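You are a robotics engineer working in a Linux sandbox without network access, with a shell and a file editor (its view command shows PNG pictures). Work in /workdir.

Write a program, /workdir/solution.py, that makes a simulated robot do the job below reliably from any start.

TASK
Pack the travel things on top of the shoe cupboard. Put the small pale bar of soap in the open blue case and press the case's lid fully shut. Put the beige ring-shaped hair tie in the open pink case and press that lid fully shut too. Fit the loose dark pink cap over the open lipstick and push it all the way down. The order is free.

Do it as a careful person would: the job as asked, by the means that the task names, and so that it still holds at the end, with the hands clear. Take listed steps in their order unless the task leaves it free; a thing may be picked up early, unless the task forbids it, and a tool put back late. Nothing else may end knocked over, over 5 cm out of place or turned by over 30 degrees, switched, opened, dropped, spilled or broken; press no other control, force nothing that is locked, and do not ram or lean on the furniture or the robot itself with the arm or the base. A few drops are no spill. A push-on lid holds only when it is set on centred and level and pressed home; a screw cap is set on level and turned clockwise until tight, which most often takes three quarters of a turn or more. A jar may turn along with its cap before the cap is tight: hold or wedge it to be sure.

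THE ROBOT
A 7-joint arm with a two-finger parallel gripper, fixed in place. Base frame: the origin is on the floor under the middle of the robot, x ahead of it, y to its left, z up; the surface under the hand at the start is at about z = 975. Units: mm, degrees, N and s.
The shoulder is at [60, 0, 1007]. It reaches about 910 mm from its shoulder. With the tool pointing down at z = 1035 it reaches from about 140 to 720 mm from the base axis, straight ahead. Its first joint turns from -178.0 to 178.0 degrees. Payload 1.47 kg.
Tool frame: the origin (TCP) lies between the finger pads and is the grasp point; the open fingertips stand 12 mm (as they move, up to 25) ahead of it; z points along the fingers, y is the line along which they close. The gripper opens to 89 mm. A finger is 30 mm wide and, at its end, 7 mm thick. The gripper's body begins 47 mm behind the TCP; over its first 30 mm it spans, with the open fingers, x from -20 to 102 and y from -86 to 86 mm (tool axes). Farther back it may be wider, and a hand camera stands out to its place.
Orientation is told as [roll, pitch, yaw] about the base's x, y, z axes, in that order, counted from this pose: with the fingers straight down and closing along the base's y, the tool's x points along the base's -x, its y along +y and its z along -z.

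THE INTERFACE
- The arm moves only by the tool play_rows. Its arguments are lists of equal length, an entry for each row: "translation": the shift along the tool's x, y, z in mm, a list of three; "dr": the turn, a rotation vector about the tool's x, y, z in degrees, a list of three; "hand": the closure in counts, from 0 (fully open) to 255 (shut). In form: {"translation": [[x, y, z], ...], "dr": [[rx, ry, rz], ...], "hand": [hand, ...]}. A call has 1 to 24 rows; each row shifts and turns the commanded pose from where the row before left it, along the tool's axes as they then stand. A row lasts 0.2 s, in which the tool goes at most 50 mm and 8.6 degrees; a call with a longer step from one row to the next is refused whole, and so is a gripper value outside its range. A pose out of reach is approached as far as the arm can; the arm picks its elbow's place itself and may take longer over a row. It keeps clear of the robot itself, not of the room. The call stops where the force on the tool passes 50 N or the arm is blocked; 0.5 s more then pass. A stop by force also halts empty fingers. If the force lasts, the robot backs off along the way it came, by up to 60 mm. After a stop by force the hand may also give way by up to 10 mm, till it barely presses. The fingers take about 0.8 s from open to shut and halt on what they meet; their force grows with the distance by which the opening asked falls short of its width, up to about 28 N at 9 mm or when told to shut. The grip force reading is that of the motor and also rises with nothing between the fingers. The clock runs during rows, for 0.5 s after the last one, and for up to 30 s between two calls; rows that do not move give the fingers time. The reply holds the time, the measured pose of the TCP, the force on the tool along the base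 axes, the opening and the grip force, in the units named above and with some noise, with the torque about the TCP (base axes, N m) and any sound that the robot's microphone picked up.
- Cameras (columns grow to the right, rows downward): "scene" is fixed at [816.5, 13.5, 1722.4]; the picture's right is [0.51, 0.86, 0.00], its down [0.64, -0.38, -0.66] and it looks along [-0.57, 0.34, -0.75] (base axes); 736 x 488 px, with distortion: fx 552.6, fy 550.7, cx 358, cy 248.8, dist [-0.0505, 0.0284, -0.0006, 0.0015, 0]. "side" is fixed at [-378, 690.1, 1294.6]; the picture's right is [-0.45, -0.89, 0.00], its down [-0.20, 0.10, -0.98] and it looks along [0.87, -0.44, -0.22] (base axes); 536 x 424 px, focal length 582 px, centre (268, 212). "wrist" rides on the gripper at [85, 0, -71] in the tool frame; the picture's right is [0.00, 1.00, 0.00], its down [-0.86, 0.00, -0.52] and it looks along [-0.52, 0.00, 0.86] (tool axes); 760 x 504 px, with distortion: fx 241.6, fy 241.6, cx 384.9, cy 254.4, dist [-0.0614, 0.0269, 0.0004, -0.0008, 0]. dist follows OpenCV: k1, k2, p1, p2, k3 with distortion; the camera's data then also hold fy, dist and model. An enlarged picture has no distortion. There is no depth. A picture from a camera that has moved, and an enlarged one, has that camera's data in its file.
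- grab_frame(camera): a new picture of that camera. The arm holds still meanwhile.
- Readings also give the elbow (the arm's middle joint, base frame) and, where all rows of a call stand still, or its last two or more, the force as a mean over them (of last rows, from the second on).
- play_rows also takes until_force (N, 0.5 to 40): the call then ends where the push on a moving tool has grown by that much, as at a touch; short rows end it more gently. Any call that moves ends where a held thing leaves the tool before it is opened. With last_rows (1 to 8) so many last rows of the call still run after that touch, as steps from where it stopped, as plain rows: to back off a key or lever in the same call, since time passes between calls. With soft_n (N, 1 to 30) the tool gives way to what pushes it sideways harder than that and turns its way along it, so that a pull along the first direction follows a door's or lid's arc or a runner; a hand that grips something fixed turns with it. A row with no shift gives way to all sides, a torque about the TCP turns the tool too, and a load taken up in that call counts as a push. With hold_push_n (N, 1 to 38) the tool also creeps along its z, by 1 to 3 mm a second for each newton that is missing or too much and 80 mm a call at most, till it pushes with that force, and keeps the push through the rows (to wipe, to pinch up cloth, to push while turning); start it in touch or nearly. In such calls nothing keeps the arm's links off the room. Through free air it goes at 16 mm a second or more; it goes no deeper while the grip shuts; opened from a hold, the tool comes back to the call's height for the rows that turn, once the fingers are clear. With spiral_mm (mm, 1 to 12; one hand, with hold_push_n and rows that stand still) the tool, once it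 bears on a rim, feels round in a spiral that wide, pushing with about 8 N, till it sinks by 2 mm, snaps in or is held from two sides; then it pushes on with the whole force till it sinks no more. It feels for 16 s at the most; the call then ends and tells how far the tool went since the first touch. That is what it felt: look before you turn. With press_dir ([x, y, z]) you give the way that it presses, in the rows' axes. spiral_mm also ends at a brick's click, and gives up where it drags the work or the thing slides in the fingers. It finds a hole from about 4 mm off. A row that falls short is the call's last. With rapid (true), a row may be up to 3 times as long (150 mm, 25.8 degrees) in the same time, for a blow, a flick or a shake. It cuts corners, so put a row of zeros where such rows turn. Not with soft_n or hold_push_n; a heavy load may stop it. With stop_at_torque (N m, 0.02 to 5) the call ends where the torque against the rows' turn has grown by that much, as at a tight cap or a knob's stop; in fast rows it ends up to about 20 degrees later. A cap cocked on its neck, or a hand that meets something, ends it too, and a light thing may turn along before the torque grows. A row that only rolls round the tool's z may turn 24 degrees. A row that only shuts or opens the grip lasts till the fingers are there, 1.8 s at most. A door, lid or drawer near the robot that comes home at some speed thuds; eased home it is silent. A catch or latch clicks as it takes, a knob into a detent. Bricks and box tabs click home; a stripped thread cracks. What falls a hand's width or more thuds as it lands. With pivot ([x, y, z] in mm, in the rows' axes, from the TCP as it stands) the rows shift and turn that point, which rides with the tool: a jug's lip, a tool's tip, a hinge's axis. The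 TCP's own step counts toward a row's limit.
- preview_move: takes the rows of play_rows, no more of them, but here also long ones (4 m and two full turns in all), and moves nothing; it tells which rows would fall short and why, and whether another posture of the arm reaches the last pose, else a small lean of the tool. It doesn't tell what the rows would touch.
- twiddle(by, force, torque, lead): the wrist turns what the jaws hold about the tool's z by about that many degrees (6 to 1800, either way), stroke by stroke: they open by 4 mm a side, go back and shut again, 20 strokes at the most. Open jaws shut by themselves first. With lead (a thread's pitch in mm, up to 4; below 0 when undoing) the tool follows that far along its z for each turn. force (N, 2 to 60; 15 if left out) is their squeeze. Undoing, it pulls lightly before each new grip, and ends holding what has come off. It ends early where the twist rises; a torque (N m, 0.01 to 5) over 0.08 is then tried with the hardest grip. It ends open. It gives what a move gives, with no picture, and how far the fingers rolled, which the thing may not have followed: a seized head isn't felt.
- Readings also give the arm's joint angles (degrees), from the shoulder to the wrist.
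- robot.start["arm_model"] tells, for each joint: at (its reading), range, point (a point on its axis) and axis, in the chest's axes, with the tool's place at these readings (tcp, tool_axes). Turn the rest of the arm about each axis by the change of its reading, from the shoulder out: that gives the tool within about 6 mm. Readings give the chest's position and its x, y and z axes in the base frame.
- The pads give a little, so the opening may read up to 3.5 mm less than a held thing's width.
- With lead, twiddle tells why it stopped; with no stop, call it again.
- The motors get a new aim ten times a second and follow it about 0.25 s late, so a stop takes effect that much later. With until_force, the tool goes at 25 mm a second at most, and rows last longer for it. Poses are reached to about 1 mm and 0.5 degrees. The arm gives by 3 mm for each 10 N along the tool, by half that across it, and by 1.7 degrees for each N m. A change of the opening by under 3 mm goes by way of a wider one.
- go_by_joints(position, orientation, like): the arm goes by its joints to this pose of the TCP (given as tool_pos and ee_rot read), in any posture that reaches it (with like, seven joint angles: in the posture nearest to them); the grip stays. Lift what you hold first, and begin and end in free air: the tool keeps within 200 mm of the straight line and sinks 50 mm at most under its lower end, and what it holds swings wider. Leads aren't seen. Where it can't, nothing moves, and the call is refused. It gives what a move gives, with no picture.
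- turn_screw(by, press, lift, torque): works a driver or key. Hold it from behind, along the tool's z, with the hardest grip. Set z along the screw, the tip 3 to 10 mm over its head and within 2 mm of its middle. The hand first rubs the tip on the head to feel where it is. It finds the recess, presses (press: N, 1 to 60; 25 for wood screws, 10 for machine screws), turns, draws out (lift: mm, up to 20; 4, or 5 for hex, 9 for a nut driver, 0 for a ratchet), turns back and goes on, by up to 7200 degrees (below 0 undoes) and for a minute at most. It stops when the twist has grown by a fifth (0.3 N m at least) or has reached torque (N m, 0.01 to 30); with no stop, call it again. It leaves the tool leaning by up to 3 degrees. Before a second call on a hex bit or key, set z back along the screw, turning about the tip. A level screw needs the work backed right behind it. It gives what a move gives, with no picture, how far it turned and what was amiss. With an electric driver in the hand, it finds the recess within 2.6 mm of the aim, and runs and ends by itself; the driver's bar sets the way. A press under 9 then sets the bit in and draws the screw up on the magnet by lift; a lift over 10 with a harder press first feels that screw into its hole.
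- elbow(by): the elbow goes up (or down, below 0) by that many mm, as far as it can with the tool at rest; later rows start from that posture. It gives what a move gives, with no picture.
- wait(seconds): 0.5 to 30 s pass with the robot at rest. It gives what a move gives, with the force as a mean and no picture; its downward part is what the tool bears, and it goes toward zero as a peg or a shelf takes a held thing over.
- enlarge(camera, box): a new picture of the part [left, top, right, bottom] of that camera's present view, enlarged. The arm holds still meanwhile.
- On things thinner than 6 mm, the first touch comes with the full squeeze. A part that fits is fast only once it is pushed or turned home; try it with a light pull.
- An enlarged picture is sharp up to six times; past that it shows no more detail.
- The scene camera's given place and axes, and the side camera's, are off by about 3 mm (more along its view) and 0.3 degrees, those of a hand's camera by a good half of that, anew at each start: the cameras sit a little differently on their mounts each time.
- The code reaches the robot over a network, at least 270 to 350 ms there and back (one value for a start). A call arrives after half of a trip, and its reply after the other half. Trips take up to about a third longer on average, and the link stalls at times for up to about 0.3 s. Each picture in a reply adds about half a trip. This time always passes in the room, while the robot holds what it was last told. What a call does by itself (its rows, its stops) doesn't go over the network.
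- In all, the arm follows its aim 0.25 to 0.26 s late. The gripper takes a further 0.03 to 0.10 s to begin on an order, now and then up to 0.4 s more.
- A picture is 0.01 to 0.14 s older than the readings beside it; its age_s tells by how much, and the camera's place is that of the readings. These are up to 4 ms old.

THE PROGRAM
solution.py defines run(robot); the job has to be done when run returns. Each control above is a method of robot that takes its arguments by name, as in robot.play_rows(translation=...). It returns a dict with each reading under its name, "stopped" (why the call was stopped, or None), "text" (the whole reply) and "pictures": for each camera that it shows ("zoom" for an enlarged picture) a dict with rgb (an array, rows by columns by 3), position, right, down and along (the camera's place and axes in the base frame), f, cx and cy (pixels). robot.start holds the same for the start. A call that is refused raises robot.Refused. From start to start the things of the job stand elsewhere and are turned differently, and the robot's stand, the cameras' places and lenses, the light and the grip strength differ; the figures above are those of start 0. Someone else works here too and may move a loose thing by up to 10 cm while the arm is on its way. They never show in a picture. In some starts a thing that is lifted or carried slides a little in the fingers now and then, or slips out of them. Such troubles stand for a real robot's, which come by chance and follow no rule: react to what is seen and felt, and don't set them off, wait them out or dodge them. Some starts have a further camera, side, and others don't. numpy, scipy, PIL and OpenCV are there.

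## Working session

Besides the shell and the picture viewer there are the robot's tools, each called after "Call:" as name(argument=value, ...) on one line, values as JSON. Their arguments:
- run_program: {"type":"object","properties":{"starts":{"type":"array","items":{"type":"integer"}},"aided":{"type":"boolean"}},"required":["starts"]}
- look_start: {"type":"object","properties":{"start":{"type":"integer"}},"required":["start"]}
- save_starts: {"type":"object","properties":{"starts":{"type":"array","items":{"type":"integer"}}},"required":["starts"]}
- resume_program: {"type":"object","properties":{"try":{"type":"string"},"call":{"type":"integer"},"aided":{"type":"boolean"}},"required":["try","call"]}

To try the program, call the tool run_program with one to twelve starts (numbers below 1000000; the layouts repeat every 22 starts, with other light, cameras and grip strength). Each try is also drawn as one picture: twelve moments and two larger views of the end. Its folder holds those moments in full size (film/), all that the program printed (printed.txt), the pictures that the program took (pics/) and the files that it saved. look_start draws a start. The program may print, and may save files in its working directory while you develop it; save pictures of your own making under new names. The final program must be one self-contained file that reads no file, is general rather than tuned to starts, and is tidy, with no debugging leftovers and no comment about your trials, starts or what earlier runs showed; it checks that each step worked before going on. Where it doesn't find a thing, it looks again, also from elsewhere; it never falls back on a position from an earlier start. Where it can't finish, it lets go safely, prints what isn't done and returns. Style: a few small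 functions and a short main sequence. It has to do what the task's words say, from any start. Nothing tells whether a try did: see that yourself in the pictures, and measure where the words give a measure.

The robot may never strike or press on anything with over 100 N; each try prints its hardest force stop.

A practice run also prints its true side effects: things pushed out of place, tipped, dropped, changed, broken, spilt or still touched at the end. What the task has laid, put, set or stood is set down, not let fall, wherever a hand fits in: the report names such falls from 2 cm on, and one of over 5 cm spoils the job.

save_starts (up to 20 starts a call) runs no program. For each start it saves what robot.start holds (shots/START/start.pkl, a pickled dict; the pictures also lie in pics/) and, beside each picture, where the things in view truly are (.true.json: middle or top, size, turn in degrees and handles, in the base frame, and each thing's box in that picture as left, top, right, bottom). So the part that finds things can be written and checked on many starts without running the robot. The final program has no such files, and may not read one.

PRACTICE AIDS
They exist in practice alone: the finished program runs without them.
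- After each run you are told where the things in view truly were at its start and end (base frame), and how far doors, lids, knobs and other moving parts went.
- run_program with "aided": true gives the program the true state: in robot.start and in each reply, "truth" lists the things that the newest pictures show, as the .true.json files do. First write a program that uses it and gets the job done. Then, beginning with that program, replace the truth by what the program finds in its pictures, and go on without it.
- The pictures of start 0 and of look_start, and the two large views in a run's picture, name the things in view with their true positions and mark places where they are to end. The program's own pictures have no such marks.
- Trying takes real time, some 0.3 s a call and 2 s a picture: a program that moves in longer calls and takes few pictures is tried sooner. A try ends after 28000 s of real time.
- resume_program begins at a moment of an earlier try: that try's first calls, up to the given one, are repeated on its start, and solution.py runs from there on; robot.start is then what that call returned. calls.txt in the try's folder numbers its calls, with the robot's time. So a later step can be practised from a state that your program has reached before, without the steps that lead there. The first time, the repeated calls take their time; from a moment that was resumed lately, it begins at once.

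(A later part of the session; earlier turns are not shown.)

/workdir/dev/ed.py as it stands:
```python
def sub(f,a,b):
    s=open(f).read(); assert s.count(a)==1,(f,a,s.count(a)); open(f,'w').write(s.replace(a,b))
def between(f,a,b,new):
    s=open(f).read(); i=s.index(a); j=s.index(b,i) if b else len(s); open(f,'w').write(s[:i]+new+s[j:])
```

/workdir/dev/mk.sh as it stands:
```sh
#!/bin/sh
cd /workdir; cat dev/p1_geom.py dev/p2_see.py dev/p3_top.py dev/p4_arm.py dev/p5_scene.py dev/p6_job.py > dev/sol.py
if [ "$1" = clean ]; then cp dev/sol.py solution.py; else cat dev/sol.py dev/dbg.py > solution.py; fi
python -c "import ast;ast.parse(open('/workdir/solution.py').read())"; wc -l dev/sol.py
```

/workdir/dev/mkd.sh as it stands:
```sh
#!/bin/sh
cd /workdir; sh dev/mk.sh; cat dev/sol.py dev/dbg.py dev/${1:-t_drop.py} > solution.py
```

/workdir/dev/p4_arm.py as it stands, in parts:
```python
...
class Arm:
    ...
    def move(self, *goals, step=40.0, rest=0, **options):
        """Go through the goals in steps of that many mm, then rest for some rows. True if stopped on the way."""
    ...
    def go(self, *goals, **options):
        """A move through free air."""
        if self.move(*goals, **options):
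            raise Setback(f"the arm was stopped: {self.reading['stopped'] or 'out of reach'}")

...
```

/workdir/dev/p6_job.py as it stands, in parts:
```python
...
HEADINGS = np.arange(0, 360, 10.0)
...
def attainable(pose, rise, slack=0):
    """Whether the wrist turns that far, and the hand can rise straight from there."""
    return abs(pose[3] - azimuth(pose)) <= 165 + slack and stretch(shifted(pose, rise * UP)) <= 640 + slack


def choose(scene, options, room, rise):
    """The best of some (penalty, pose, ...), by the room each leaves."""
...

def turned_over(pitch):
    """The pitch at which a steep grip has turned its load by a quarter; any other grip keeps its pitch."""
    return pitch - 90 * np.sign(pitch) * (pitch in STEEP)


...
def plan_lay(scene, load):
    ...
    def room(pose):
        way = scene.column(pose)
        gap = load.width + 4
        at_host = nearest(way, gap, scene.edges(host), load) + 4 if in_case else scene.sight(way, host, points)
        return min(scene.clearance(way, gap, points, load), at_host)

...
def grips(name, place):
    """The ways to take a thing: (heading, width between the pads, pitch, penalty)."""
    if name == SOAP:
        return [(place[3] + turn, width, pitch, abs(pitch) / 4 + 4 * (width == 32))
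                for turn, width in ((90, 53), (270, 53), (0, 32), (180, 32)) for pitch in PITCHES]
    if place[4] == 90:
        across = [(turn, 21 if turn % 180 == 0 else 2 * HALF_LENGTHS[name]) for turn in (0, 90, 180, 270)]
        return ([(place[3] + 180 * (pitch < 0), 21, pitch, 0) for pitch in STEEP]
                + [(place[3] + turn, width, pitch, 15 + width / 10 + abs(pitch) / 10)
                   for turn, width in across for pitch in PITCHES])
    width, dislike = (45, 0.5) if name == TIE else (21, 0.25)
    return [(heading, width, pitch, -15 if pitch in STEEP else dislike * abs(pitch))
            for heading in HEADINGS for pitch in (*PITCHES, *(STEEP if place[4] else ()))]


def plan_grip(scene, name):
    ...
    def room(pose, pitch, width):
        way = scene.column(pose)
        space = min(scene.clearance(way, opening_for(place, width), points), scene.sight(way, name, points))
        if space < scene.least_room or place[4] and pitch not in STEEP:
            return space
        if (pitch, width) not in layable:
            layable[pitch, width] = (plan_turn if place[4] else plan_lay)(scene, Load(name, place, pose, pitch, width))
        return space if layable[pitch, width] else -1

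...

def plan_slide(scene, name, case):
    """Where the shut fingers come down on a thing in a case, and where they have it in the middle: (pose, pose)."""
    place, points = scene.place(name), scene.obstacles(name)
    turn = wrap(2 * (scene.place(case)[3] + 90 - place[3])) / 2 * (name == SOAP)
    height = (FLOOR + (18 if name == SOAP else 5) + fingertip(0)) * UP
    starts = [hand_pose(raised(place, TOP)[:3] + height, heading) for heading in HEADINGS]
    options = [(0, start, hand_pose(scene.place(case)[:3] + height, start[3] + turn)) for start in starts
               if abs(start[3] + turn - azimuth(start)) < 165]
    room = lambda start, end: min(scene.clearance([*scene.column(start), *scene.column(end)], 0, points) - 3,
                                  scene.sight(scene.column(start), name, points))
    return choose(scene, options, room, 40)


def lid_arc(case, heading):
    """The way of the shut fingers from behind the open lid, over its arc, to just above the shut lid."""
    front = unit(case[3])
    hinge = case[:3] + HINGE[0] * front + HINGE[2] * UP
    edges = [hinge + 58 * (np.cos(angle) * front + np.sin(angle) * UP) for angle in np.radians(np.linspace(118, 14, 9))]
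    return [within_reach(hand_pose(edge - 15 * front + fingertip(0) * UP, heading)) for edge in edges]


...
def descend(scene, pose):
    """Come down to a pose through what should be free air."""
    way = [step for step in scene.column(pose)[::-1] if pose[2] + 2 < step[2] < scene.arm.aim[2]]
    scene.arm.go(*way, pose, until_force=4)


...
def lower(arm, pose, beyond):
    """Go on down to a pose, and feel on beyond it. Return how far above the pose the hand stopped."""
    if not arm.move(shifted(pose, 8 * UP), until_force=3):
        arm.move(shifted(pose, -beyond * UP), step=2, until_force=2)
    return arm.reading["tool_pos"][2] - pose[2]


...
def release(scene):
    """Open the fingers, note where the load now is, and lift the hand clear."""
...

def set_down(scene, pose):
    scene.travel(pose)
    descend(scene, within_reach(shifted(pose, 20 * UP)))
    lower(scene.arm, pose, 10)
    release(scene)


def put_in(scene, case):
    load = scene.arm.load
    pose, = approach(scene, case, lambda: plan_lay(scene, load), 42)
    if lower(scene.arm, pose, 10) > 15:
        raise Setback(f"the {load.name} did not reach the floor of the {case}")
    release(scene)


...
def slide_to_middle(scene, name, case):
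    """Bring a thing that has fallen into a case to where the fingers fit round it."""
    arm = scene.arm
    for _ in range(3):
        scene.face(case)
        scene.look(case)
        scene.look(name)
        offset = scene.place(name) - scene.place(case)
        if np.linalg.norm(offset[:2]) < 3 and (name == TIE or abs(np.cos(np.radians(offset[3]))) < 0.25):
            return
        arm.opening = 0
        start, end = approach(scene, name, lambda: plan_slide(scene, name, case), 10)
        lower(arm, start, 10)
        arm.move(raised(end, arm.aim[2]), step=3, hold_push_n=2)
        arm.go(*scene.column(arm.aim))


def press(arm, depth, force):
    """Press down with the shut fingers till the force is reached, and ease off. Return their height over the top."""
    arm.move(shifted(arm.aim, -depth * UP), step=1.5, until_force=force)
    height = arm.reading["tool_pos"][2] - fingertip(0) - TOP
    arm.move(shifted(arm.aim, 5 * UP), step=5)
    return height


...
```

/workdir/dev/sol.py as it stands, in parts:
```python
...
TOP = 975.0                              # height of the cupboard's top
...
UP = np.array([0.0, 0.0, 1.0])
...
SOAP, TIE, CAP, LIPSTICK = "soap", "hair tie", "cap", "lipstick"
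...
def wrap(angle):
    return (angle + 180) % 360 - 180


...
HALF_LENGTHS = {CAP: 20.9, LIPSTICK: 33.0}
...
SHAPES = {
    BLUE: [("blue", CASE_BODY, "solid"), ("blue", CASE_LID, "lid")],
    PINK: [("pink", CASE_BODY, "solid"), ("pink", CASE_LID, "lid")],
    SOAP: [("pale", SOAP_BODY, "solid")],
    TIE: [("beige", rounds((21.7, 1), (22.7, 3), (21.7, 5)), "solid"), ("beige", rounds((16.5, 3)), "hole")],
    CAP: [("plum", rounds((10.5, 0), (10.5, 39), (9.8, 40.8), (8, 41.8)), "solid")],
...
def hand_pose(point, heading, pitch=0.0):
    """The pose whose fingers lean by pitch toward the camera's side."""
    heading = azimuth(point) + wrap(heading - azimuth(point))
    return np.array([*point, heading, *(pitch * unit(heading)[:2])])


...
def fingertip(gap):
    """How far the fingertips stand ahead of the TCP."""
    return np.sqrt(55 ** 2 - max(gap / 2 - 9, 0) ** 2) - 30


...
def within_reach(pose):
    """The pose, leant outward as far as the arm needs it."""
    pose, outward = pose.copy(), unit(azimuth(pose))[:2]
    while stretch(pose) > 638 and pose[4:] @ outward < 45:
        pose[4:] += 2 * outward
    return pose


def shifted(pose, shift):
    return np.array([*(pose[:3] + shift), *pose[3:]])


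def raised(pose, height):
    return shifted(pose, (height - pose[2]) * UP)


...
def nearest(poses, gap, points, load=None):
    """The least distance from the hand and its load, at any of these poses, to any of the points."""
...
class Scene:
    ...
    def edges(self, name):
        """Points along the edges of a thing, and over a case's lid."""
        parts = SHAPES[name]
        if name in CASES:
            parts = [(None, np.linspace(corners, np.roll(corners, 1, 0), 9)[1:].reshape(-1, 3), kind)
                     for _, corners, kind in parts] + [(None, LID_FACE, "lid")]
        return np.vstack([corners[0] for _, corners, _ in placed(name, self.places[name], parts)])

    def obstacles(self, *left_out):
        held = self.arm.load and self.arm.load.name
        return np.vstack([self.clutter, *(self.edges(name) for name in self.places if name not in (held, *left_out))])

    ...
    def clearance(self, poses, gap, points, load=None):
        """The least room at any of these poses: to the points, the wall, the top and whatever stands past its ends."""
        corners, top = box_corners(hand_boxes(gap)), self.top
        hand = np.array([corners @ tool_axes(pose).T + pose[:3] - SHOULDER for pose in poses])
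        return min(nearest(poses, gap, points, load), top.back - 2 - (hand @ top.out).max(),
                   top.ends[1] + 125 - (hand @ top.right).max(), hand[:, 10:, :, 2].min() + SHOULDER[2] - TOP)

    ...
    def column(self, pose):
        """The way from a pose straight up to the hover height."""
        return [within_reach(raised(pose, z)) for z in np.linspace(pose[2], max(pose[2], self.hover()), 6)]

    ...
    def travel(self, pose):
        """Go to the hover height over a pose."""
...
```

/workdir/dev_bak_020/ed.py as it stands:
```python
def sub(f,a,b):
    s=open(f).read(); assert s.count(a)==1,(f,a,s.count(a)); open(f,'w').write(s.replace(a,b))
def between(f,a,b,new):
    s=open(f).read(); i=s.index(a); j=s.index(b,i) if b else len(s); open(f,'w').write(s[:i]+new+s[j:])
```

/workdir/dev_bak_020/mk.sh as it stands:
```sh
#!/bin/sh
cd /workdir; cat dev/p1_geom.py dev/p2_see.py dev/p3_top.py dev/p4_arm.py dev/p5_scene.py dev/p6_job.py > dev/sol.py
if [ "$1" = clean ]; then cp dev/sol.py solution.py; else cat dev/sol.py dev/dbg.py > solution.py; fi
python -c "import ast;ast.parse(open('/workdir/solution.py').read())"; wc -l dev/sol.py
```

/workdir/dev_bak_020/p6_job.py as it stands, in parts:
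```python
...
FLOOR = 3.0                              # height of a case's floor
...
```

```bash
cd /workdir/dev; python - <<'E'
from ed import *
between('p6_job.py','def plan_slide(','def lid_arc','''def plan_slide(scene, name, case):
    """Where the shut fingers come down on a thing in a case, and where they have it in the middle: (pose, pose)."""
    place, middle, points = scene.place(name), scene.place(case), scene.obstacles(name)
    turn = wrap(2 * (middle[3] + 90 - place[3])) / 2 * (name == SOAP)
    z = place[2] + SHAPES[name][0][1][:, 2].max() + fingertip(0)
    starts = [hand_pose([*place[:2], z], middle[3] + heading) for heading in HEADINGS]
    options = [(0, start, np.array([*middle[:2], z, start[3] + turn, 0, 0])) for start in starts]
    room = lambda start, end: scene.clearance([*scene.column(start), *scene.column(end)], 0, points) + 4
    return choose(scene, [option for option in options if attainable(option[2], 40)], room, 40)


''')
between('p6_job.py','''        if np.linalg.norm(offset[:2]) < 3 and''','def press(arm','''        if np.linalg.norm(offset[:2]) < 3 and (name == TIE or abs(np.cos(np.radians(offset[3]))) < 0.25):
            return
        chosen = plan_slide(scene, name, case)
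        if not chosen:
            return
        arm.opening = 0
        touch_down(scene, chosen[0])
        arm.move(raised(chosen[1], arm.aim[2]), step=3, hold_push_n=2)
        arm.go(*scene.column(arm.aim))


''')
between('p6_job.py','def set_down(','def put_in(','''def touch_down(scene, pose):
    scene.travel(pose)
    descend(scene, within_reach(shifted(pose, 20 * UP)))
    lower(scene.arm, pose, 10)


def set_down(scene, pose):
    touch_down(scene, pose)
    release(scene)


''')
E
sh mk.sh; time timeout 550 python plan2.py
```

```text
1137 dev/sol.py
200 180 depth 225 ['r8 p55 w21->90', 'r8 p55 w21->0', 'ok'] 1s
200 90 depth 73 ['r8 p-35 w21->0', 'ok'] 0s
200 90 depth 186 ['r8 p0 w21->90', 'r8 p-30 w21->0', 'ok'] 1s
   soap slide [True, True, True] grip at 4
   hair tie slide [True, True, True] grip at 8
201 180 depth 337 ['r4 p55 w21->90', 'r8 p55 w21->0', 'ok'] 7s
201 90 depth 207 ['r8 p0 w21->90', 'r8 p55 w21->0', 'ok'] 1s
201 90 depth 64 ['r8 p0 w41->90', 'r8 p-35 w21->0', 'ok'] 0s
   soap slide [True, True, True] grip at 4
   hair tie slide [True, True, True] grip at 8
202 180 depth 280 ['r8 p55 w21->90', 'r8 p-35 w21->0', 'ok'] 2s
202 90 depth 158 ['r8 p0 w41->90', 'r8 p-35 w21->0', 'ok'] 1s
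202 90 depth 186 ['r8 p0 w21->90', 'r8 p55 w21->0', 'ok'] 1s
   soap slide [True, True, True] grip at 1.5
   hair tie slide [True, True, True] grip at 8
203 180 depth 269 ['r8 p55 w21->90', 'r8 p-35 w21->0', 'ok'] 3s
203 90 depth 90 ['r8 p-5 w41->90', 'r8 p-35 w21->0', 'ok'] 1s
203 90 depth 216 ['r8 p0 w21->90', 'r8 p55 w21->0', 'ok'] 0s
   soap slide [True, True, True] grip at 4
   hair tie slide [True, True, True] grip at 8
204 180 depth 18 ['r8 p55 w21->90', 'r8 p55 w21->0', 'ok'] 1s
204 90 depth 103 ['r8 p-35 w21->0', 'ok'] 0s
204 90 depth 154 ['r8 p0 w41->90', 'r8 p55 w21->0', 'ok'] 1s
   soap slide [True, True, True] grip at 4
   hair tie slide [True, True, True] grip at 8
205 180 depth 310 ['r8 p55 w21->90', 'r8 p-35 w21->0', 'ok'] 1s
205 90 depth 77 ['r8 p0 w41->90', 'r8 p-35 w21->0', 'ok'] 1s
205 90 depth 165 ['r8 p0 w41->90', 'r8 p-35 w21->0', 'ok'] 1s
   soap slide [True, True, True] grip at 4
   hair tie slide [True, True, True] grip at 8
206 180 depth 295 ['r8 p-35 w21->90', 'r8 p-35 w21->0', 'ok'] 18s
206 90 depth 120 ['r1.5 p0 w21->90', 'r8 p-35 w21->0', 'ok'] 2s
206 90 depth 291 ['r8 p55 w21->0', 'ok'] 0s
   soap slide [True, True, True] grip at 4
   hair tie slide [True, True, True] grip at 8
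207 180 depth 105 ['r8 p55 w21->90', 'r8 p55 w21->0', 'ok'] 1s
207 90 depth 202 ['r8 p-35 w21->0', 'ok'] 0s
207 90 depth 289 ['r8 p25 w21->90', 'r8 p55 w21->0', 'ok'] 0s
   soap slide [True, True, True] grip at 4
   hair tie slide [True, True, True] grip at 8
208 180 depth 82 ['r8 p-35 w21->90', 'r8 p-30 w21->0', 'ok'] 1s
208 90 depth 272 ['r8 p15 w21->90', 'r8 p-30 w21->0', 'ok'] 1s
208 90 depth 103 ['r8 p0 w21->90', 'r8 p-35 w21->0', 'ok'] 1s
   soap slide [True, True, True] grip at 4
   hair tie slide [True, True, True] grip at 8
209 180 depth 108 ['r8 p-30 w21->90', 'r8 p-35 w21->0', 'ok'] 1s
209 90 depth 256 ['r8 p55 w21->0', 'ok'] 0s
209 90 depth 51 ['r8 p55 w21->0', 'ok'] 0s
   soap slide [True, True, True] grip at 1.5
   hair tie slide [True, True, True] grip at 8
210 180 depth 250 ['r8 p55 w21->90', 'r8 p-35 w21->0', 'ok'] 7s
210 90 depth 165 ['r8 p-5 w21->90', 'r8 p-35 w21->0', 'ok'] 1s
210 90 depth 254 ['r8 p5 w41->90', 'r8 p-35 w21->0', 'ok'] 2s
   soap slide [True, True, True] grip at 4
   hair tie slide [True, True, True] grip at 8
211 180 depth 160 ['r8 p-30 w21->90', 'r8 p-35 w21->0', 'ok'] 5s
211 90 depth 224 ['r8 p0 w21->90', 'r8 p-35 w21->0', 'ok'] 1s
211 90 depth 317 ['NONE'] 0s
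   soap slide [False, True, True] grip at 4
   hair tie slide [True, True, True] grip at 8
real	1m25.145s
user	2m22.581s
sys	0m0.095s
```

```bash
cd /workdir/dev; python - <<'E'
from ed import *
sub('p6_job.py','''        across = [(turn, 21 if turn % 180 == 0 else 2 * HALF_LENGTHS[name]) for turn in (0, 90, 180, 270)]
''','''        across = [(0, 21), (180, 21)] + [(90, 42), (270, 42)] * (name == CAP)
''')
sub('p6_job.py','''def turned_over(pitch):''','''def snug(room):
    """Less room will do within a case, whose place is known from close by."""
    return min(room + 4, 2 * room)


def turned_over(pitch):''')
sub('p6_job.py','nearest(way, gap, scene.edges(host), load) + 4 if in_case','snug(nearest(way, gap, scene.edges(host), load)) if in_case')
sub('p6_job.py','scene.clearance([*scene.column(start), *scene.column(end)], 0, points) + 4','snug(scene.clearance([*scene.column(start), *scene.column(end)], 0, points))')
sub('p6_job.py','''        if space < scene.least_room or place[4] and''','''        space = snug(space) if place[2] == TOP + FLOOR else space
        if space < scene.least_room or place[4] and''')
E
cd ..; sh dev/mkd.sh
```

```text
1143 dev/sol.py
```

Call:
run_program(starts=[0,1,3,5,6,7,9,10], aided=true)

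```text
start 0: the program ran to its end; ended at 400 s after 213 calls; force stops 0; side effects: none; picture: runs/021_start0/film.png
truly, at the start (base frame, mm): guest soap middle [370.0, 388.0, 984.0], turned 180.0 degrees; travel soap case top [559.0, 255.0, 978.0], turned -122.0 degrees; travel soap case lid middle [594.0, 234.0, 1047.0], turned to 100.0 degrees (shut 0.0, open 140.0); hair tie middle [286.0, 577.0, 978.0], turned -135.0 degrees; travel soap case top [232.0, 430.0, 978.0], turned 143.0 degrees; travel soap case lid middle [207.0, 398.0, 1047.0], turned to 100.0 degrees (shut 0.0, open 140.0); lipstick middle [372.0, 286.0, 1008.0], turned 68.0 degrees; travel soap case middle [232.0, 430.0, 993.0], turned 143.0 degrees; lipstick cap middle [356.0, 520.0, 996.0], turned -135.0 degrees; travel soap case middle [559.0, 255.0, 993.0], turned -122.0 degrees
truly, at the end (base frame, mm): guest soap middle [560.0, 254.0, 988.0], turned -122.0 degrees; travel soap case top [559.0, 255.0, 978.0], turned -122.0 degrees; travel soap case lid middle [559.0, 255.0, 1014.0], turned to -0.0 degrees (shut 0.0, open 140.0); hair tie middle [229.0, 432.0, 982.0], turned 126.0 degrees; travel soap case top [233.0, 431.0, 978.0], turned 142.0 degrees; travel soap case lid middle [233.0, 431.0, 1014.0], turned to -0.0 degrees (shut 0.0, open 140.0); lipstick middle [371.0, 284.0, 1008.0], turned 69.0 degrees; lipstick cap middle [371.0, 284.0, 1026.0], turned -141.0 degrees; travel soap case middle [559.0, 255.0, 993.0], turned -122.0 degrees; travel soap case middle [233.0, 431.0, 993.0], turned 142.0 degrees
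truly, parts that move: travel soap case lid turns from 0 (shut) to 140 (open) degrees: 100 at the start, -0 to 100 on the way, -0 at the end; travel soap case lid turns from 0 (shut) to 140 (open) degrees: 100 at the start, 100 to 100 on the way, 100 at the end; travel soap case lid turns from 0 (shut) to 140 (open) degrees: 10.5 at the start, -0 to 10.5 on the way, -0 at the end
the cap slipped out of the fingers
the cap met the tip of the lipstick

start 1: the program ran to its end; ended at 248 s after 131 calls; force stops 0; side effects: none; picture: runs/021_start1/film.png
truly, at the start (base frame, mm): guest soap middle [563.0, 333.0, 984.0], turned 6.0 degrees; travel soap case top [541.0, 163.0, 978.0], turned 163.0 degrees; travel soap case lid middle [529.0, 125.0, 1047.0], turned to 100.0 degrees (shut 0.0, open 140.0); hair tie middle [474.0, 320.0, 978.0], turned -46.0 degrees; travel soap case top [318.0, 356.0, 978.0], turned 39.0 degrees; travel soap case lid middle [293.0, 388.0, 1047.0], turned to 100.0 degrees (shut 0.0, open 140.0); lipstick middle [444.0, 273.0, 1008.0], turned -165.0 degrees; travel soap case middle [318.0, 356.0, 993.0], turned 39.0 degrees; travel soap case middle [541.0, 163.0, 993.0], turned 163.0 degrees
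truly, at the end (base frame, mm): guest soap middle [542.0, 162.0, 988.0], turned 3.0 degrees; travel soap case top [541.0, 164.0, 978.0], turned 163.0 degrees; travel soap case lid middle [541.0, 164.0, 1014.0], turned to -0.0 degrees (shut 0.0, open 140.0); hair tie middle [321.0, 357.0, 982.0], turned -170.0 degrees; travel soap case top [319.0, 356.0, 978.0], turned 39.0 degrees; travel soap case lid middle [320.0, 356.0, 1014.0], turned to -0.0 degrees (shut 0.0, open 140.0); lipstick middle [445.0, 273.0, 1008.0], turned -165.0 degrees; lipstick cap middle [445.0, 273.0, 1026.0], turned -127.0 degrees; travel soap case middle [541.0, 164.0, 993.0], turned 163.0 degrees; travel soap case middle [319.0, 356.0, 993.0], turned 39.0 degrees; leather shoe middle [290.0, 573.0, 1009.0], turned 45.0 degrees
truly, parts that move: travel soap case lid turns from 0 (shut) to 140 (open) degrees: 100 at the start, -0 to 100 on the way, -0 at the end; travel soap case lid turns from 0 (shut) to 140 (open) degrees: 100 at the start, 100 to 100 on the way, 100 at the end; travel soap case lid turns from 0 (shut) to 140 (open) degrees: 11.3 at the start, 11.3 to 11.3 on the way, 11.3 at the end; travel soap case lid turns from 0 (shut) to 140 (open) degrees: -0 at the start, -0 to -0 on the way, -0 at the end
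the cap slipped out of the fingers
there is no room for the hand at the cap

start 3: the program ran to its end; ended at 288 s after 142 calls; force stops 0; side effects: none; picture: runs/021_start3/film.png
truly, at the start (base frame, mm): guest soap middle [503.0, 448.0, 984.0], turned 72.0 degrees; travel soap case top [526.0, 175.0, 978.0], turned -142.0 degrees; travel soap case lid middle [551.0, 143.0, 1047.0], turned to 100.0 degrees (shut 0.0, open 140.0); hair tie middle [276.0, 429.0, 978.0], turned -53.0 degrees; travel soap case top [440.0, 343.0, 978.0], turned 90.0 degrees; travel soap case lid middle [400.0, 343.0, 1047.0], turned to 100.0 degrees (shut 0.0, open 140.0); lipstick middle [310.0, 354.0, 1008.0], turned -118.0 degrees; travel soap case middle [440.0, 343.0, 993.0], turned 90.0 degrees
truly, at the end (base frame, mm): guest soap middle [527.0, 176.0, 988.0], turned -52.0 degrees; travel soap case top [527.0, 176.0, 978.0], turned -142.0 degrees; travel soap case lid middle [527.0, 176.0, 1014.0], turned to -0.0 degrees (shut 0.0, open 140.0); hair tie middle [442.0, 345.0, 982.0], turned -107.0 degrees; travel soap case top [442.0, 344.0, 978.0], turned 90.0 degrees; travel soap case lid middle [443.0, 344.0, 1014.0], turned to -0.0 degrees (shut 0.0, open 140.0); lipstick middle [310.0, 354.0, 1008.0], turned -118.0 degrees; travel soap case middle [527.0, 176.0, 993.0], turned -142.0 degrees; travel soap case middle [442.0, 344.0, 993.0], turned 90.0 degrees; lipstick cap middle [310.0, 354.0, 1026.0], turned -120.0 degrees
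truly, parts that move: travel soap case lid turns from 0 (shut) to 140 (open) degrees: 100 at the start, 100 to 100 on the way, 100 at the end; travel soap case lid turns from 0 (shut) to 140 (open) degrees: 100 at the start, 100 to 100 on the way, 100 at the end; travel soap case lid turns from 0 (shut) to 140 (open) degrees: 100 at the start, 100 to 100 on the way, 100 at the end; travel soap case lid turns from 0 (shut) to 140 (open) degrees: 100 at the start, 100 to 100 on the way, 100 at the end; travel soap case lid turns from 0 (shut) to 140 (open) degrees: 11.6 at the start, -0 to 11.6 on the way, -0 at the end; travel soap case lid turns from 0 (shut) to 140 (open) degrees: 11.2 at the start, 11.2 to 11.2 on the way, 11.2 at the end; travel soap case lid turns from 0 (shut) to 140 (open) degrees: -0 at the start, -0 to -0 on the way, -0 at the end
there is no room for the hand at the soap
the soap slipped out of the fingers

start 5: the program ran to its end; ended at 792 s after 396 calls; force stops 0; side effects: bench lipstick/cap tipped; picture: runs/021_start5/film.png
truly, at the start (base frame, mm): guest soap middle [532.0, 422.0, 984.0], turned -160.0 degrees; travel soap case top [357.0, 257.0, 978.0], turned -1.0 degrees; travel soap case lid middle [358.0, 297.0, 1047.0], turned to 100.0 degrees (shut 0.0, open 140.0); hair tie middle [394.0, 499.0, 978.0], turned 162.0 degrees; travel soap case top [254.0, 446.0, 978.0], turned 83.0 degrees; travel soap case lid middle [213.0, 451.0, 1047.0], turned to 100.0 degrees (shut 0.0, open 140.0); lipstick middle [548.0, 278.0, 1008.0], turned 150.0 degrees; travel soap case middle [254.0, 446.0, 993.0], turned 83.0 degrees; travel soap case middle [357.0, 257.0, 993.0], turned -1.0 degrees
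truly, at the end (base frame, mm): guest soap middle [357.0, 258.0, 988.0], turned -91.0 degrees; travel soap case top [357.0, 257.0, 978.0], turned -1.0 degrees; travel soap case lid middle [357.0, 256.0, 1014.0], turned to -0.0 degrees (shut 0.0, open 140.0); hair tie middle [251.0, 449.0, 982.0], turned 173.0 degrees; travel soap case top [252.0, 447.0, 978.0], turned 84.0 degrees; travel soap case lid middle [252.0, 447.0, 1014.0], turned to -0.0 degrees (shut 0.0, open 140.0); lipstick middle [548.0, 278.0, 1008.0], turned 150.0 degrees; lipstick cap middle [422.0, 334.0, 985.0], turned -150.0 degrees; travel soap case middle [357.0, 257.0, 993.0], turned -1.0 degrees; travel soap case middle [252.0, 447.0, 993.0], turned 84.0 degrees
truly, parts that move: travel soap case lid turns from 0 (shut) to 140 (open) degrees: 100 at the start, -0 to 100 on the way, -0 at the end; travel soap case lid turns from 0 (shut) to 140 (open) degrees: 100 at the start, 100 to 100 on the way, 100 at the end; travel soap case lid turns from 0 (shut) to 140 (open) degrees: 100 at the start, 100 to 100 on the way, 100 at the end; travel soap case lid turns from 0 (shut) to 140 (open) degrees: 11.8 at the start, -0 to 11.8 on the way, -0 at the end
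the hair tie slipped out of the fingers
the cap slipped out of the fingers
there is no room for the hand at the cap
the cap is not where it was seen
the cap is not where it was seen
the cap is not where it was seen
the cap is not where it was seen
the cap is not where it was seen
the cap is not where it was seen
the cap is not where it was seen
the cap is not where it was seen
the cap is not where it was seen
the cap is not where it was seen
not done: the cap on the lipstick

start 6: the program ran to its end; ended at 461 s after 232 calls; force stops 0; side effects: none; picture: runs/021_start6/film.png
truly, at the start (base frame, mm): guest soap middle [567.0, 110.0, 984.0], turned -14.0 degrees; travel soap case top [464.0, 256.0, 978.0], turned 104.0 degrees; travel soap case lid middle [424.0, 246.0, 1047.0], turned to 100.0 degrees (shut 0.0, open 140.0); hair tie middle [385.0, 489.0, 978.0], turned -128.0 degrees; travel soap case top [338.0, 358.0, 978.0], turned -116.0 degrees; travel soap case lid middle [375.0, 340.0, 1047.0], turned to 100.0 degrees (shut 0.0, open 140.0); lipstick middle [530.0, 314.0, 1008.0], turned -70.0 degrees; travel soap case middle [464.0, 256.0, 993.0], turned 104.0 degrees; travel soap case middle [338.0, 358.0, 993.0], turned -116.0 degrees; lipstick cap middle [471.0, 414.0, 996.0], turned -135.0 degrees
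truly, at the end (base frame, mm): guest soap middle [462.0, 256.0, 988.0], turned -75.0 degrees; travel soap case top [464.0, 256.0, 978.0], turned 104.0 degrees; travel soap case lid middle [465.0, 256.0, 1014.0], turned to -0.0 degrees (shut 0.0, open 140.0); hair tie middle [337.0, 360.0, 982.0], turned 153.0 degrees; travel soap case top [338.0, 359.0, 978.0], turned -117.0 degrees; travel soap case lid middle [337.0, 359.0, 1014.0], turned to -0.0 degrees (shut 0.0, open 140.0); lipstick middle [531.0, 316.0, 1008.0], turned -70.0 degrees; lipstick cap middle [531.0, 316.0, 1026.0], turned 85.0 degrees; travel soap case middle [464.0, 256.0, 993.0], turned 104.0 degrees; travel soap case middle [338.0, 359.0, 993.0], turned -117.0 degrees; leather shoe middle [237.0, 563.0, 1009.0], turned 45.0 degrees
truly, parts that move: travel soap case lid turns from 0 (shut) to 140 (open) degrees: 100 at the start, 100 to 100 on the way, 100 at the end; travel soap case lid turns from 0 (shut) to 140 (open) degrees: 100 at the start, 100 to 100 on the way, 100 at the end; travel soap case lid turns from 0 (shut) to 140 (open) degrees: 9.7 at the start, -0 to 9.7 on the way, -0 at the end; travel soap case lid turns from 0 (shut) to 140 (open) degrees: 100 at the start, 10.7 to 100 on the way, 10.7 at the end; travel soap case lid turns from 0 (shut) to 140 (open) degrees: -0 at the start, -0 to -0 on the way, -0 at the end
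the cap slipped out of the fingers
there is no room for the hand at the cap
there is no room for the hand at the cap

start 7: the program ran to its end; ended at 601 s after 291 calls; force stops 0; side effects: ledge tie1 was dropped, not set down; bench lipstick/cap was dropped, not set down; picture: runs/021_start7/film.png
truly, at the start (base frame, mm): guest soap middle [383.0, 313.0, 984.0], turned -119.0 degrees; travel soap case top [525.0, 137.0, 978.0], turned -9.0 degrees; travel soap case lid middle [531.0, 177.0, 1047.0], turned to 100.0 degrees (shut 0.0, open 140.0); hair tie middle [422.0, 490.0, 978.0], turned -144.0 degrees; travel soap case top [265.0, 339.0, 978.0], turned 159.0 degrees; travel soap case lid middle [251.0, 301.0, 1047.0], turned to 100.0 degrees (shut 0.0, open 140.0); lipstick middle [571.0, 396.0, 1008.0], turned -61.0 degrees; travel soap case middle [265.0, 339.0, 993.0], turned 159.0 degrees; leather shoe middle [166.0, 562.0, 1009.0], turned 45.0 degrees; lipstick cap middle [400.0, 414.0, 996.0], turned -135.0 degrees
truly, at the end (base frame, mm): guest soap middle [525.0, 138.0, 988.0], turned 172.0 degrees; travel soap case top [524.0, 137.0, 978.0], turned -9.0 degrees; travel soap case lid middle [524.0, 137.0, 1014.0], turned to -0.0 degrees (shut 0.0, open 140.0); hair tie middle [241.0, 339.0, 982.0], turned -13.0 degrees; travel soap case top [241.0, 337.0, 978.0], turned 159.0 degrees; travel soap case lid middle [241.0, 337.0, 1014.0], turned to -0.0 degrees (shut 0.0, open 140.0); lipstick middle [572.0, 394.0, 1008.0], turned -61.0 degrees; travel soap case middle [241.0, 337.0, 993.0], turned 159.0 degrees; leather shoe middle [166.0, 562.0, 1009.0], turned 45.0 degrees; lipstick cap middle [572.0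, 394.0, 1026.0], turned -131.0 degrees; travel soap case middle [524.0, 137.0, 993.0], turned -9.0 degrees; canvas shoe middle [46.0, 683.0, 1009.0], turned 45.0 degrees
truly, parts that move: travel soap case lid turns from 0 (shut) to 140 (open) degrees: 100 at the start, -0 to 100 on the way, -0 at the end; travel soap case lid turns from 0 (shut) to 140 (open) degrees: 100 at the start, 100 to 100 on the way, 100 at the end; travel soap case lid turns from 0 (shut) to 140 (open) degrees: 100 at the start, 100 to 100 on the way, 100 at the end; travel soap case lid turns from 0 (shut) to 140 (open) degrees: 100 at the start, 100 to 100 on the way, 100 at the end; travel soap case lid turns from 0 (shut) to 140 (open) degrees: 100 at the start, 100 to 100.1 on the way, 100.1 at the end; travel soap case lid turns from 0 (shut) to 140 (open) degrees: 100.1 at the start, 100.1 to 100.1 on the way, 100.1 at the end; travel soap case lid turns from 0 (shut) to 140 (open) degrees: 100.1 at the start, 100.1 to 100.1 on the way, 100.1 at the end; travel soap case lid turns from 0 (shut) to 140 (open) degrees: 100.1 at the start, 100.1 to 100.1 on the way, 100.1 at the end
the hair tie slipped out of the fingers
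there is no room for the hand at the hair tie
the cap slipped out of the fingers
the cap slipped out of the fingers

start 9: the program ran to its end; ended at 319 s after 174 calls; force stops 0; side effects: bench lipstick/cap tipped; small soap was dropped, not set down; picture: runs/021_start9/film.png
truly, at the start (base frame, mm): guest soap middle [358.0, 237.0, 984.0], turned -120.0 degrees; travel soap case top [456.0, 175.0, 978.0], turned 120.0 degrees; travel soap case lid middle [421.0, 155.0, 1047.0], turned to 100.0 degrees (shut 0.0, open 140.0); hair tie middle [390.0, 525.0, 978.0], turned -142.0 degrees; travel soap case top [244.0, 398.0, 978.0], turned 11.0 degrees; travel soap case lid middle [236.0, 438.0, 1047.0], turned to 100.0 degrees (shut 0.0, open 140.0); lipstick middle [397.0, 392.0, 1008.0], turned 142.0 degrees; travel soap case middle [244.0, 398.0, 993.0], turned 11.0 degrees; lipstick cap middle [409.0, 468.0, 996.0], turned -135.0 degrees; travel soap case middle [456.0, 175.0, 993.0], turned 120.0 degrees; leather shoe middle [175.0, 617.0, 1009.0], turned 45.0 degrees
truly, at the end (base frame, mm): guest soap middle [458.0, 177.0, 988.0], turned 118.0 degrees; travel soap case top [457.0, 175.0, 978.0], turned 120.0 degrees; travel soap case lid middle [457.0, 175.0, 1014.0], turned to -0.0 degrees (shut 0.0, open 140.0); hair tie middle [244.0, 397.0, 982.0], turned -140.0 degrees; travel soap case top [244.0, 398.0, 978.0], turned 11.0 degrees; travel soap case lid middle [244.0, 397.0, 1014.0], turned to -0.0 degrees (shut 0.0, open 140.0); lipstick middle [397.0, 391.0, 1008.0], turned 142.0 degrees; travel soap case middle [244.0, 398.0, 993.0], turned 11.0 degrees; lipstick cap middle [317.0, 408.0, 985.0],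 turned -30.0 degrees; travel soap case middle [457.0, 175.0, 993.0], turned 120.0 degrees; leather shoe middle [175.0, 617.0, 1009.0], turned 45.0 degrees
truly, parts that move: travel soap case lid turns from 0 (shut) to 140 (open) degrees: 100 at the start, -0 to 100.1 on the way, -0 at the end; travel soap case lid turns from 0 (shut) to 140 (open) degrees: 100 at the start, 100 to 100 on the way, 100 at the end; travel soap case lid turns from 0 (shut) to 140 (open) degrees: 100 at the start, 100 to 100 on the way, 100 at the end; travel soap case lid turns from 0 (shut) to 140 (open) degrees: 12.6 at the start, -0 to 12.6 on the way, -0 at the end
the soap slipped out of the fingers
the cap slipped out of the fingers
there is no room for the hand at the cap
there is no room for the hand at the cap
there is no room for the hand at the cap
not done: the cap on the lipstick

start 10: the program ran to its end; ended at 467 s after 243 calls; force stops 0; side effects: small soap was dropped, not set down; ledge tie1 was dropped, not set down; picture: runs/021_start10/film.png
truly, at the start (base frame, mm): guest soap middle [597.0, 307.0, 984.0], turned -47.0 degrees; travel soap case top [487.0, 203.0, 978.0], turned 25.0 degrees; travel soap case lid middle [470.0, 240.0, 1047.0], turned to 100.0 degrees (shut 0.0, open 140.0); hair tie middle [436.0, 552.0, 978.0], turned -30.0 degrees; travel soap case top [238.0, 474.0, 978.0], turned -100.0 degrees; travel soap case lid middle [278.0, 467.0, 1047.0], turned to 100.0 degrees (shut 0.0, open 140.0); lipstick middle [584.0, 454.0, 1008.0], turned 116.0 degrees; travel soap case middle [487.0, 203.0, 993.0], turned 25.0 degrees
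truly, at the end (base frame, mm): guest soap middle [489.0, 206.0, 988.0], turned -148.0 degrees; travel soap case top [487.0, 204.0, 978.0], turned 25.0 degrees; travel soap case lid middle [487.0, 204.0, 1014.0], turned to -0.0 degrees (shut 0.0, open 140.0); hair tie middle [218.0, 449.0, 982.0], turned -164.0 degrees; travel soap case top [218.0, 449.0, 978.0], turned -98.0 degrees; travel soap case lid middle [217.0, 449.0, 1014.0], turned to -0.0 degrees (shut 0.0, open 140.0); lipstick middle [586.0, 455.0, 1008.0], turned 116.0 degrees; travel soap case middle [487.0, 204.0, 993.0], turned 25.0 degrees; lipstick cap middle [586.0, 455.0, 1026.0], turned -113.0 degrees; travel soap case middle [218.0, 449.0, 993.0], turned -98.0 degrees
truly, parts that move: travel soap case lid turns from 0 (shut) to 140 (open) degrees: 100 at the start, 100 to 100 on the way, 100 at the end; travel soap case lid turns from 0 (shut) to 140 (open) degrees: 100 at the start, 100 to 100 on the way, 100 at the end; travel soap case lid turns from 0 (shut) to 140 (open) degrees: 100.1 at the start, 10.6 to 100.1 on the way, 10.6 at the end; travel soap case lid turns from 0 (shut) to 140 (open) degrees: 100 at the start, 100 to 100 on the way, 100 at the end; travel soap case lid turns from 0 (shut) to 140 (open) degrees: 100 at the start, 100 to 100 on the way, 100 at the end; travel soap case lid turns from 0 (shut) to 140 (open) degrees: 100 at the start, 100 to 100 on the way, 100 at the end; travel soap case lid turns from 0 (shut) to 140 (open) degrees: 100 at the start, 100 to 100 on the way, 100 at the end; travel soap case lid turns from 0 (shut) to 140 (open) degrees: 100 at the start, 100 to 100 on the way, 100 at the end
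the soap slipped out of the fingers
there is no room for the hand at the soap
the hair tie slipped out of the fingers
there is no room for the hand at the hair tie
there is no room for the hand at the soap
```

```bash
cd /workdir; cat > dev/lg2.sh <<'E'
#!/bin/sh
# lg2.sh dir from to : brief log
awk -v a=${2:-0} -v b=${3:-9999} '$1>=a && $1<=b' $1/log.txt | grep -vE "elbow|^ *[0-9]+ +[0-9.]+ +\. |fit (lipstick|pink case|blue case|sleeve) " | cut -c1-${W:-170}
E
sh dev/lg2.sh runs/021_start7 45 | grep -vE "fit cap 3|offset|slide \[" | head -90; sh dev/lg2.sh runs/021_start10 20 150 | grep -vE "fit cap|offset|slide \[| 3 0\." | head -70
```

```text
 46   92.9   fit hair tie 1 0.85 [423.0, 490.9, 975.0, -106.8, 0.0] err 1.3 0
 50  101.4   fit hair tie 1 0.83 [422.6, 490.3, 975.0, -100.8, 0.0] err 0.6 0
 50  101.4 plan hair tie [423.0, 490.9, 999.2, -100.0, -0.0, -0.0] rel -153.51 0 45
 52  107.1   lowered -3.07
 54  110.5 == put_in pink case
 55  116.6 TESTDROP hair tie row 5 of 9
 57  121.5 SETBACK go the hair tie slipped out of the fingers
 58  122.6 SURVEY
 62  126.7   TRUTH hair tie [422.0, 490.0, 978.0, -144.0, 0.0] -> [276.0, 344.0, 982.0, -13.0, 0.0]
 68  134.4   fit hair tie 3 0.14 [-60.0, 795.4, 975.0, -73.5, 0.0] err 562.7 0
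 71  144.7   fit hair tie 1 0.01 [535.0, 192.5, 1015.0, -98.0, 0.0] err 300.0 0
 75  153.7   fit hair tie 1 0.54 [274.6, 343.5, 978.0, 52.4, 0.0] err 1.5 0
 75  153.7 == slide_to_middle hair tie pink case
 80  158.8   fit hair tie 1 0.57 [275.0, 343.7, 978.0, 32.8, 0.0] err 1.1 0
 84  171.4   lowered 1.40
 89  177.9   TRUTH hair tie [276.0, 344.0, 982.0, -13.0, 0.0] -> [267.0, 341.0, 982.0, -12.0, 0.0]
 89  177.9   TRUTH pink case [265.0, 339.0, 993.0, 69.0, 0.0] -> [257.0, 337.0, 993.0, 69.0, 0.0]
 91  180.1   fit hair tie 1 0.56 [266.4, 340.3, 978.0, 20.9, 0.0] err 1.0 0
 95  192.1   lowered 1.50
100  198.5   TRUTH hair tie [267.0, 341.0, 982.0, -12.0, 0.0] -> [260.0, 340.0, 982.0, -12.0, 0.0]
100  198.5   TRUTH pink case [257.0, 337.0, 993.0, 69.0, 0.0] -> [252.0, 336.0, 993.0, 69.0, 0.0]
102  200.6   fit hair tie 1 0.54 [259.9, 338.9, 978.0, 12.6, 0.0] err 1.1 0
106  212.6   lowered 1.00
108  216.0 == pick hair tie
108  216.0 SETBACK approach there is no room for the hand at the hair tie
108  216.0 == cap_lipstick
108  216.0 == pick cap
111  223.5   TRUTH hair tie [260.0, 340.0, 982.0, -12.0, 0.0] -> [252.0, 337.0, 982.0, -13.0, 0.0]
111  223.5   TRUTH pink case [252.0, 336.0, 993.0, 69.0, 0.0] -> [246.0, 335.0, 993.0, 69.0, 0.0]
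111  223.5   fit cap 1 0.54 [398.7, 413.6, 975.0, 59.1, 0.0] err 1.4 0
115  231.0   fit cap 1 0.72 [398.6, 412.9, 975.0, 64.1, 0.0] err 1.8 0
115  231.0 plan cap [399.5, 415.9, 1019.1, 70.0, -3.4, -9.4] rel 19.23 -10 21
117  235.7   lowered -1.75
118  238.2 == put_cap_on
118  238.2 TESTDROP cap row 6 of 24
120  246.0 SETBACK go the cap slipped out of the fingers
120  246.0 SURVEY
123  251.0   TRUTH cap [400.0, 414.0, 996.0, -135.0, 0.0] -> [474.0, 527.0, 985.0, 149.0, 90.0]
129  258.5   fit hair tie 3 0.27 [249.7, 336.4, 975.0, -42.8, 0.0] err 2.4 0
132  268.6   fit hair tie 1 0.00 [561.6, 189.2, 1015.0, -151.3, 0.0] err 343.1 0
136  277.5   fit hair tie 1 0.52 [251.8, 336.1, 978.0, 100.3, 0.0] err 0.9 0
136  277.5 == cap_lipstick
136  277.5 == find_mouth
140  282.5   fit cap 1 0.82 [473.2, 527.5, 975.0, 240.0, 90.0] err 0.9 0
140  282.5 == pick cap
143  290.9   fit cap 1 0.79 [473.0, 526.7, 975.0, 420.7, 90.0] err 1.1 0
147  298.8   fit cap 1 0.81 [472.8, 526.8, 975.0, 419.7, 90.0] err 1.2 0
147  298.8 plan cap [464.1, 510.9, 1002.3, 60.7, 26.9, 48.0] rel 9.06 55 21
149  303.3   lowered 0.99
150  305.6 == set_down [345.7, 359.5, 1013.0, 60.0, -17.5, -30.3]
154  319.4   lowered 0.96
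156  324.4 == pick cap
159  329.6   TRUTH cap [474.0, 527.0, 985.0, 149.0, 90.0] -> [337.0, 343.0, 996.0, -138.0, 0.0]
159  329.6   fit cap 1 0.67 [336.0, 342.8, 975.0, 430.9, 0.0] err 1.0 0
163  337.0   fit cap 1 0.76 [336.5, 343.3, 975.0, 437.1, 0.0] err 0.6 0
163  337.0 plan cap [337.9, 344.4, 1019.1, 40.0, -7.7, -6.4] rel -11.10 -10 21
165  341.6   lowered -0.65
166  343.9 == put_cap_on
167  349.6 TESTDROP cap row 4 of 9
169  354.5 SETBACK go the cap slipped out of the fingers
170  356.7 SURVEY
174  365.5   TRUTH cap [337.0, 343.0, 996.0, -138.0, 0.0] -> [481.0, 202.0, 985.0, 2.0, 90.0]
182  375.5   fit hair tie 3 0.28 [249.6, 336.5, 975.0, 293.2, 0.0] err 2.4 0
182  375.5 == cap_lipstick
182  375.5 == find_mouth
186  383.0   fit cap 1 0.78 [480.5, 199.7, 975.0, 451.6, 90.0] err 2.4 0
186  383.0 == pick cap
189  390.8   fit cap 1 0.77 [480.7, 201.2, 975.0, 631.2, 90.0] err 0.9 0
193  399.2   fit cap 1 0.73 [480.6, 202.0, 975.0, 630.8, 90.0] err 0.4 0
193  399.2 plan cap [480.3, 216.6, 1005.0, 91.2, 0.7, -35.0] rel 63.94 -35 21
195  403.8   lowered 0.39
196  406.1 == set_down [408.8, 254.9, 1011.5, 90.0, 0.0, 55.0]
200  420.6   lowered -0.60
202  425.6 == pick cap
205  430.2   TRUTH cap [481.0, 202.0, 985.0, 2.0, 90.0] -> [408.0, 277.0, 996.0, 75.0, 0.0]
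205  430.2   fit cap 1 0.64 [407.8, 276.2, 975.0, 587.8, 0.0] err 0.8 0
209  437.6   fit cap 1 0.69 [407.7, 276.2, 975.0, 588.4, 0.0] err 0.8 0
209  437.6 plan cap [407.8, 278.6, 1019.1, 90.0, -0.0, -10.0] rel 51.30 -10 21
211  442.3   lowered -0.15
212  444.4 == put_cap_on
220  461.6 plan lipstick [570.8, 394.6, 1049.0, -116.7, 4.5, 8.9] rel -154.43
228  479.4 == slide_to_middle hair tie pink case
232  488.4   TRUTH cap [571.0, 395.0, 1071.0, -131.0, 0.0] -> [572.0, 394.0, 1026.0, -131.0, 0.0]
234  490.6   fit hair tie 1 0.49 [250.9, 335.3, 978.0, 296.3, 0.0] err 2.0 0
238  502.8   lowered 1.40
243  509.1   TRUTH hair tie [252.0, 337.0, 982.0, -13.0, 0.0] -> [248.0, 337.0, 982.0, -13.0, 0.0]
243  509.1   TRUTH pink case [246.0, 335.0, 993.0, 69.0, 0.0] -> [243.0, 335.0, 993.0, 69.0, 0.0]
245  511.2   fit hair tie 1 0.53 [246.9, 336.3, 978.0, 320.7, 0.0] err 1.3 0
249  523.2   lowered 1.10
254  529.2   TRUTH hair tie [248.0, 337.0, 982.0, -13.0, 0.0] -> [244.0, 336.0, 982.0, -13.0, 0.0]
 20   37.8   lowered 0.18
 21   40.4 == put_in blue case
 25   48.8 TESTDROP soap row 0 of 5
 27   55.3 SETBACK go the soap slipped out of the fingers
 28   57.1 SURVEY
 31   62.2   TRUTH soap [489.0, 201.0, 1122.0, -154.0, 0.0] -> [491.0, 203.0, 988.0, -143.0, 0.0]
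 40   78.4   fit soap 1 0.47 [489.4, 202.6, 978.0, -144.3, 0.0] err 1.6 -1
 40   78.4 == slide_to_middle soap blue case
 45   83.2   fit soap 1 0.45 [489.9, 202.7, 978.0, -142.8, 0.0] err 1.2 0
 49   93.3   lowered 0.00
 54   98.9   TRUTH soap [491.0, 203.0, 988.0, -143.0, 0.0] -> [489.0, 206.0, 988.0, -148.0, 0.0]
 56  101.0   fit soap 1 0.47 [487.8, 204.7, 978.0, -148.4, 0.0] err 1.8 -0
 56  101.0 == pick soap
 56  101.0 SETBACK approach there is no room for the hand at the soap
 56  101.0 == pick hair tie
 59  108.2   fit hair tie 1 0.86 [435.4, 551.9, 975.0, 169.5, 0.0] err 0.6 0
 63  116.3   fit hair tie 1 0.85 [434.7, 552.2, 975.0, 172.0, 0.0] err 1.3 0
 63  116.3 plan hair tie [436.0, 550.9, 1000.3, -60.0, -2.5, 4.3] rel -115.69 -5 45
 65  121.5   lowered -3.11
 67  124.5 == put_in pink case
 68  130.4 TESTDROP hair tie row 13 of 17
 70  136.6 SETBACK go the hair tie slipped out of the fingers
 71  137.8 SURVEY
 74  143.6   TRUTH hair tie [436.0, 552.0, 978.0, -30.0, 0.0] -> [245.0, 485.0, 982.0, -170.0, 0.0]
 83  160.8   fit soap 1 0.46 [487.5, 204.4, 978.0, -148.5, 0.0] err 2.2 -0
 86  163.6   fit hair tie 1 0.03 [455.9, 173.7, 978.0, -102.1, 0.0] err 376.0 0
 90  175.1   fit hair tie 1 0.57 [245.3, 484.7, 978.0, 150.4, 0.0] err 0.4 0
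 90  175.1 == slide_to_middle hair tie pink case
 95  180.0   fit hair tie 1 0.57 [245.4, 484.8, 978.0, 125.9, 0.0] err 0.4 0
 99  190.3   lowered 1.50
104  196.3   TRUTH hair tie [245.0, 485.0, 982.0, -170.0, 0.0] -> [239.0, 478.0, 982.0, -169.0, 0.0]
104  196.3   TRUTH pink case [238.0, 474.0, 993.0, -190.0, 0.0] -> [234.0, 469.0, 993.0, -190.0, 0.0]
106  198.4   fit hair tie 1 0.57 [239.8, 477.4, 978.0, 145.6, 0.0] err 1.0 0
110  210.3   lowered 0.90
115  216.3   TRUTH hair tie [239.0, 478.0, 982.0, -169.0, 0.0] -> [234.0, 470.0, 982.0, -169.0, 0.0]
115  216.3   TRUTH pink case [234.0, 469.0, 993.0, -190.0, 0.0] -> [230.0, 463.0, 993.0, -189.0, 0.0]
117  218.5   fit hair tie 1 0.57 [234.3, 469.8, 978.0, 145.3, 0.0] err 0.3 0
121  230.3   lowered 1.40
123  233.8 == pick hair tie
123  233.8 SETBACK approach there is no room for the hand at the hair tie
123  233.8 == cap_lipstick
123  233.8 == pick cap
126  241.0   TRUTH hair tie [234.0, 470.0, 982.0, -169.0, 0.0] -> [230.0, 465.0, 982.0, -168.0, 0.0]
126  241.0   TRUTH pink case [230.0, 463.0, 993.0, -189.0, 0.0] -> [226.0, 459.0, 993.0, -189.0, 0.0]
130  248.5 plan cap [457.8, 486.3, 1019.8, 170.0, 14.8, -2.6] rel 119.29 -15 21
132  252.9   lowered 0.43
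133  255.1 == put_cap_on
140  265.2 plan lipstick [580.6, 452.5, 1050.5, 191.3, 14.7, 2.9] rel 150.31
```

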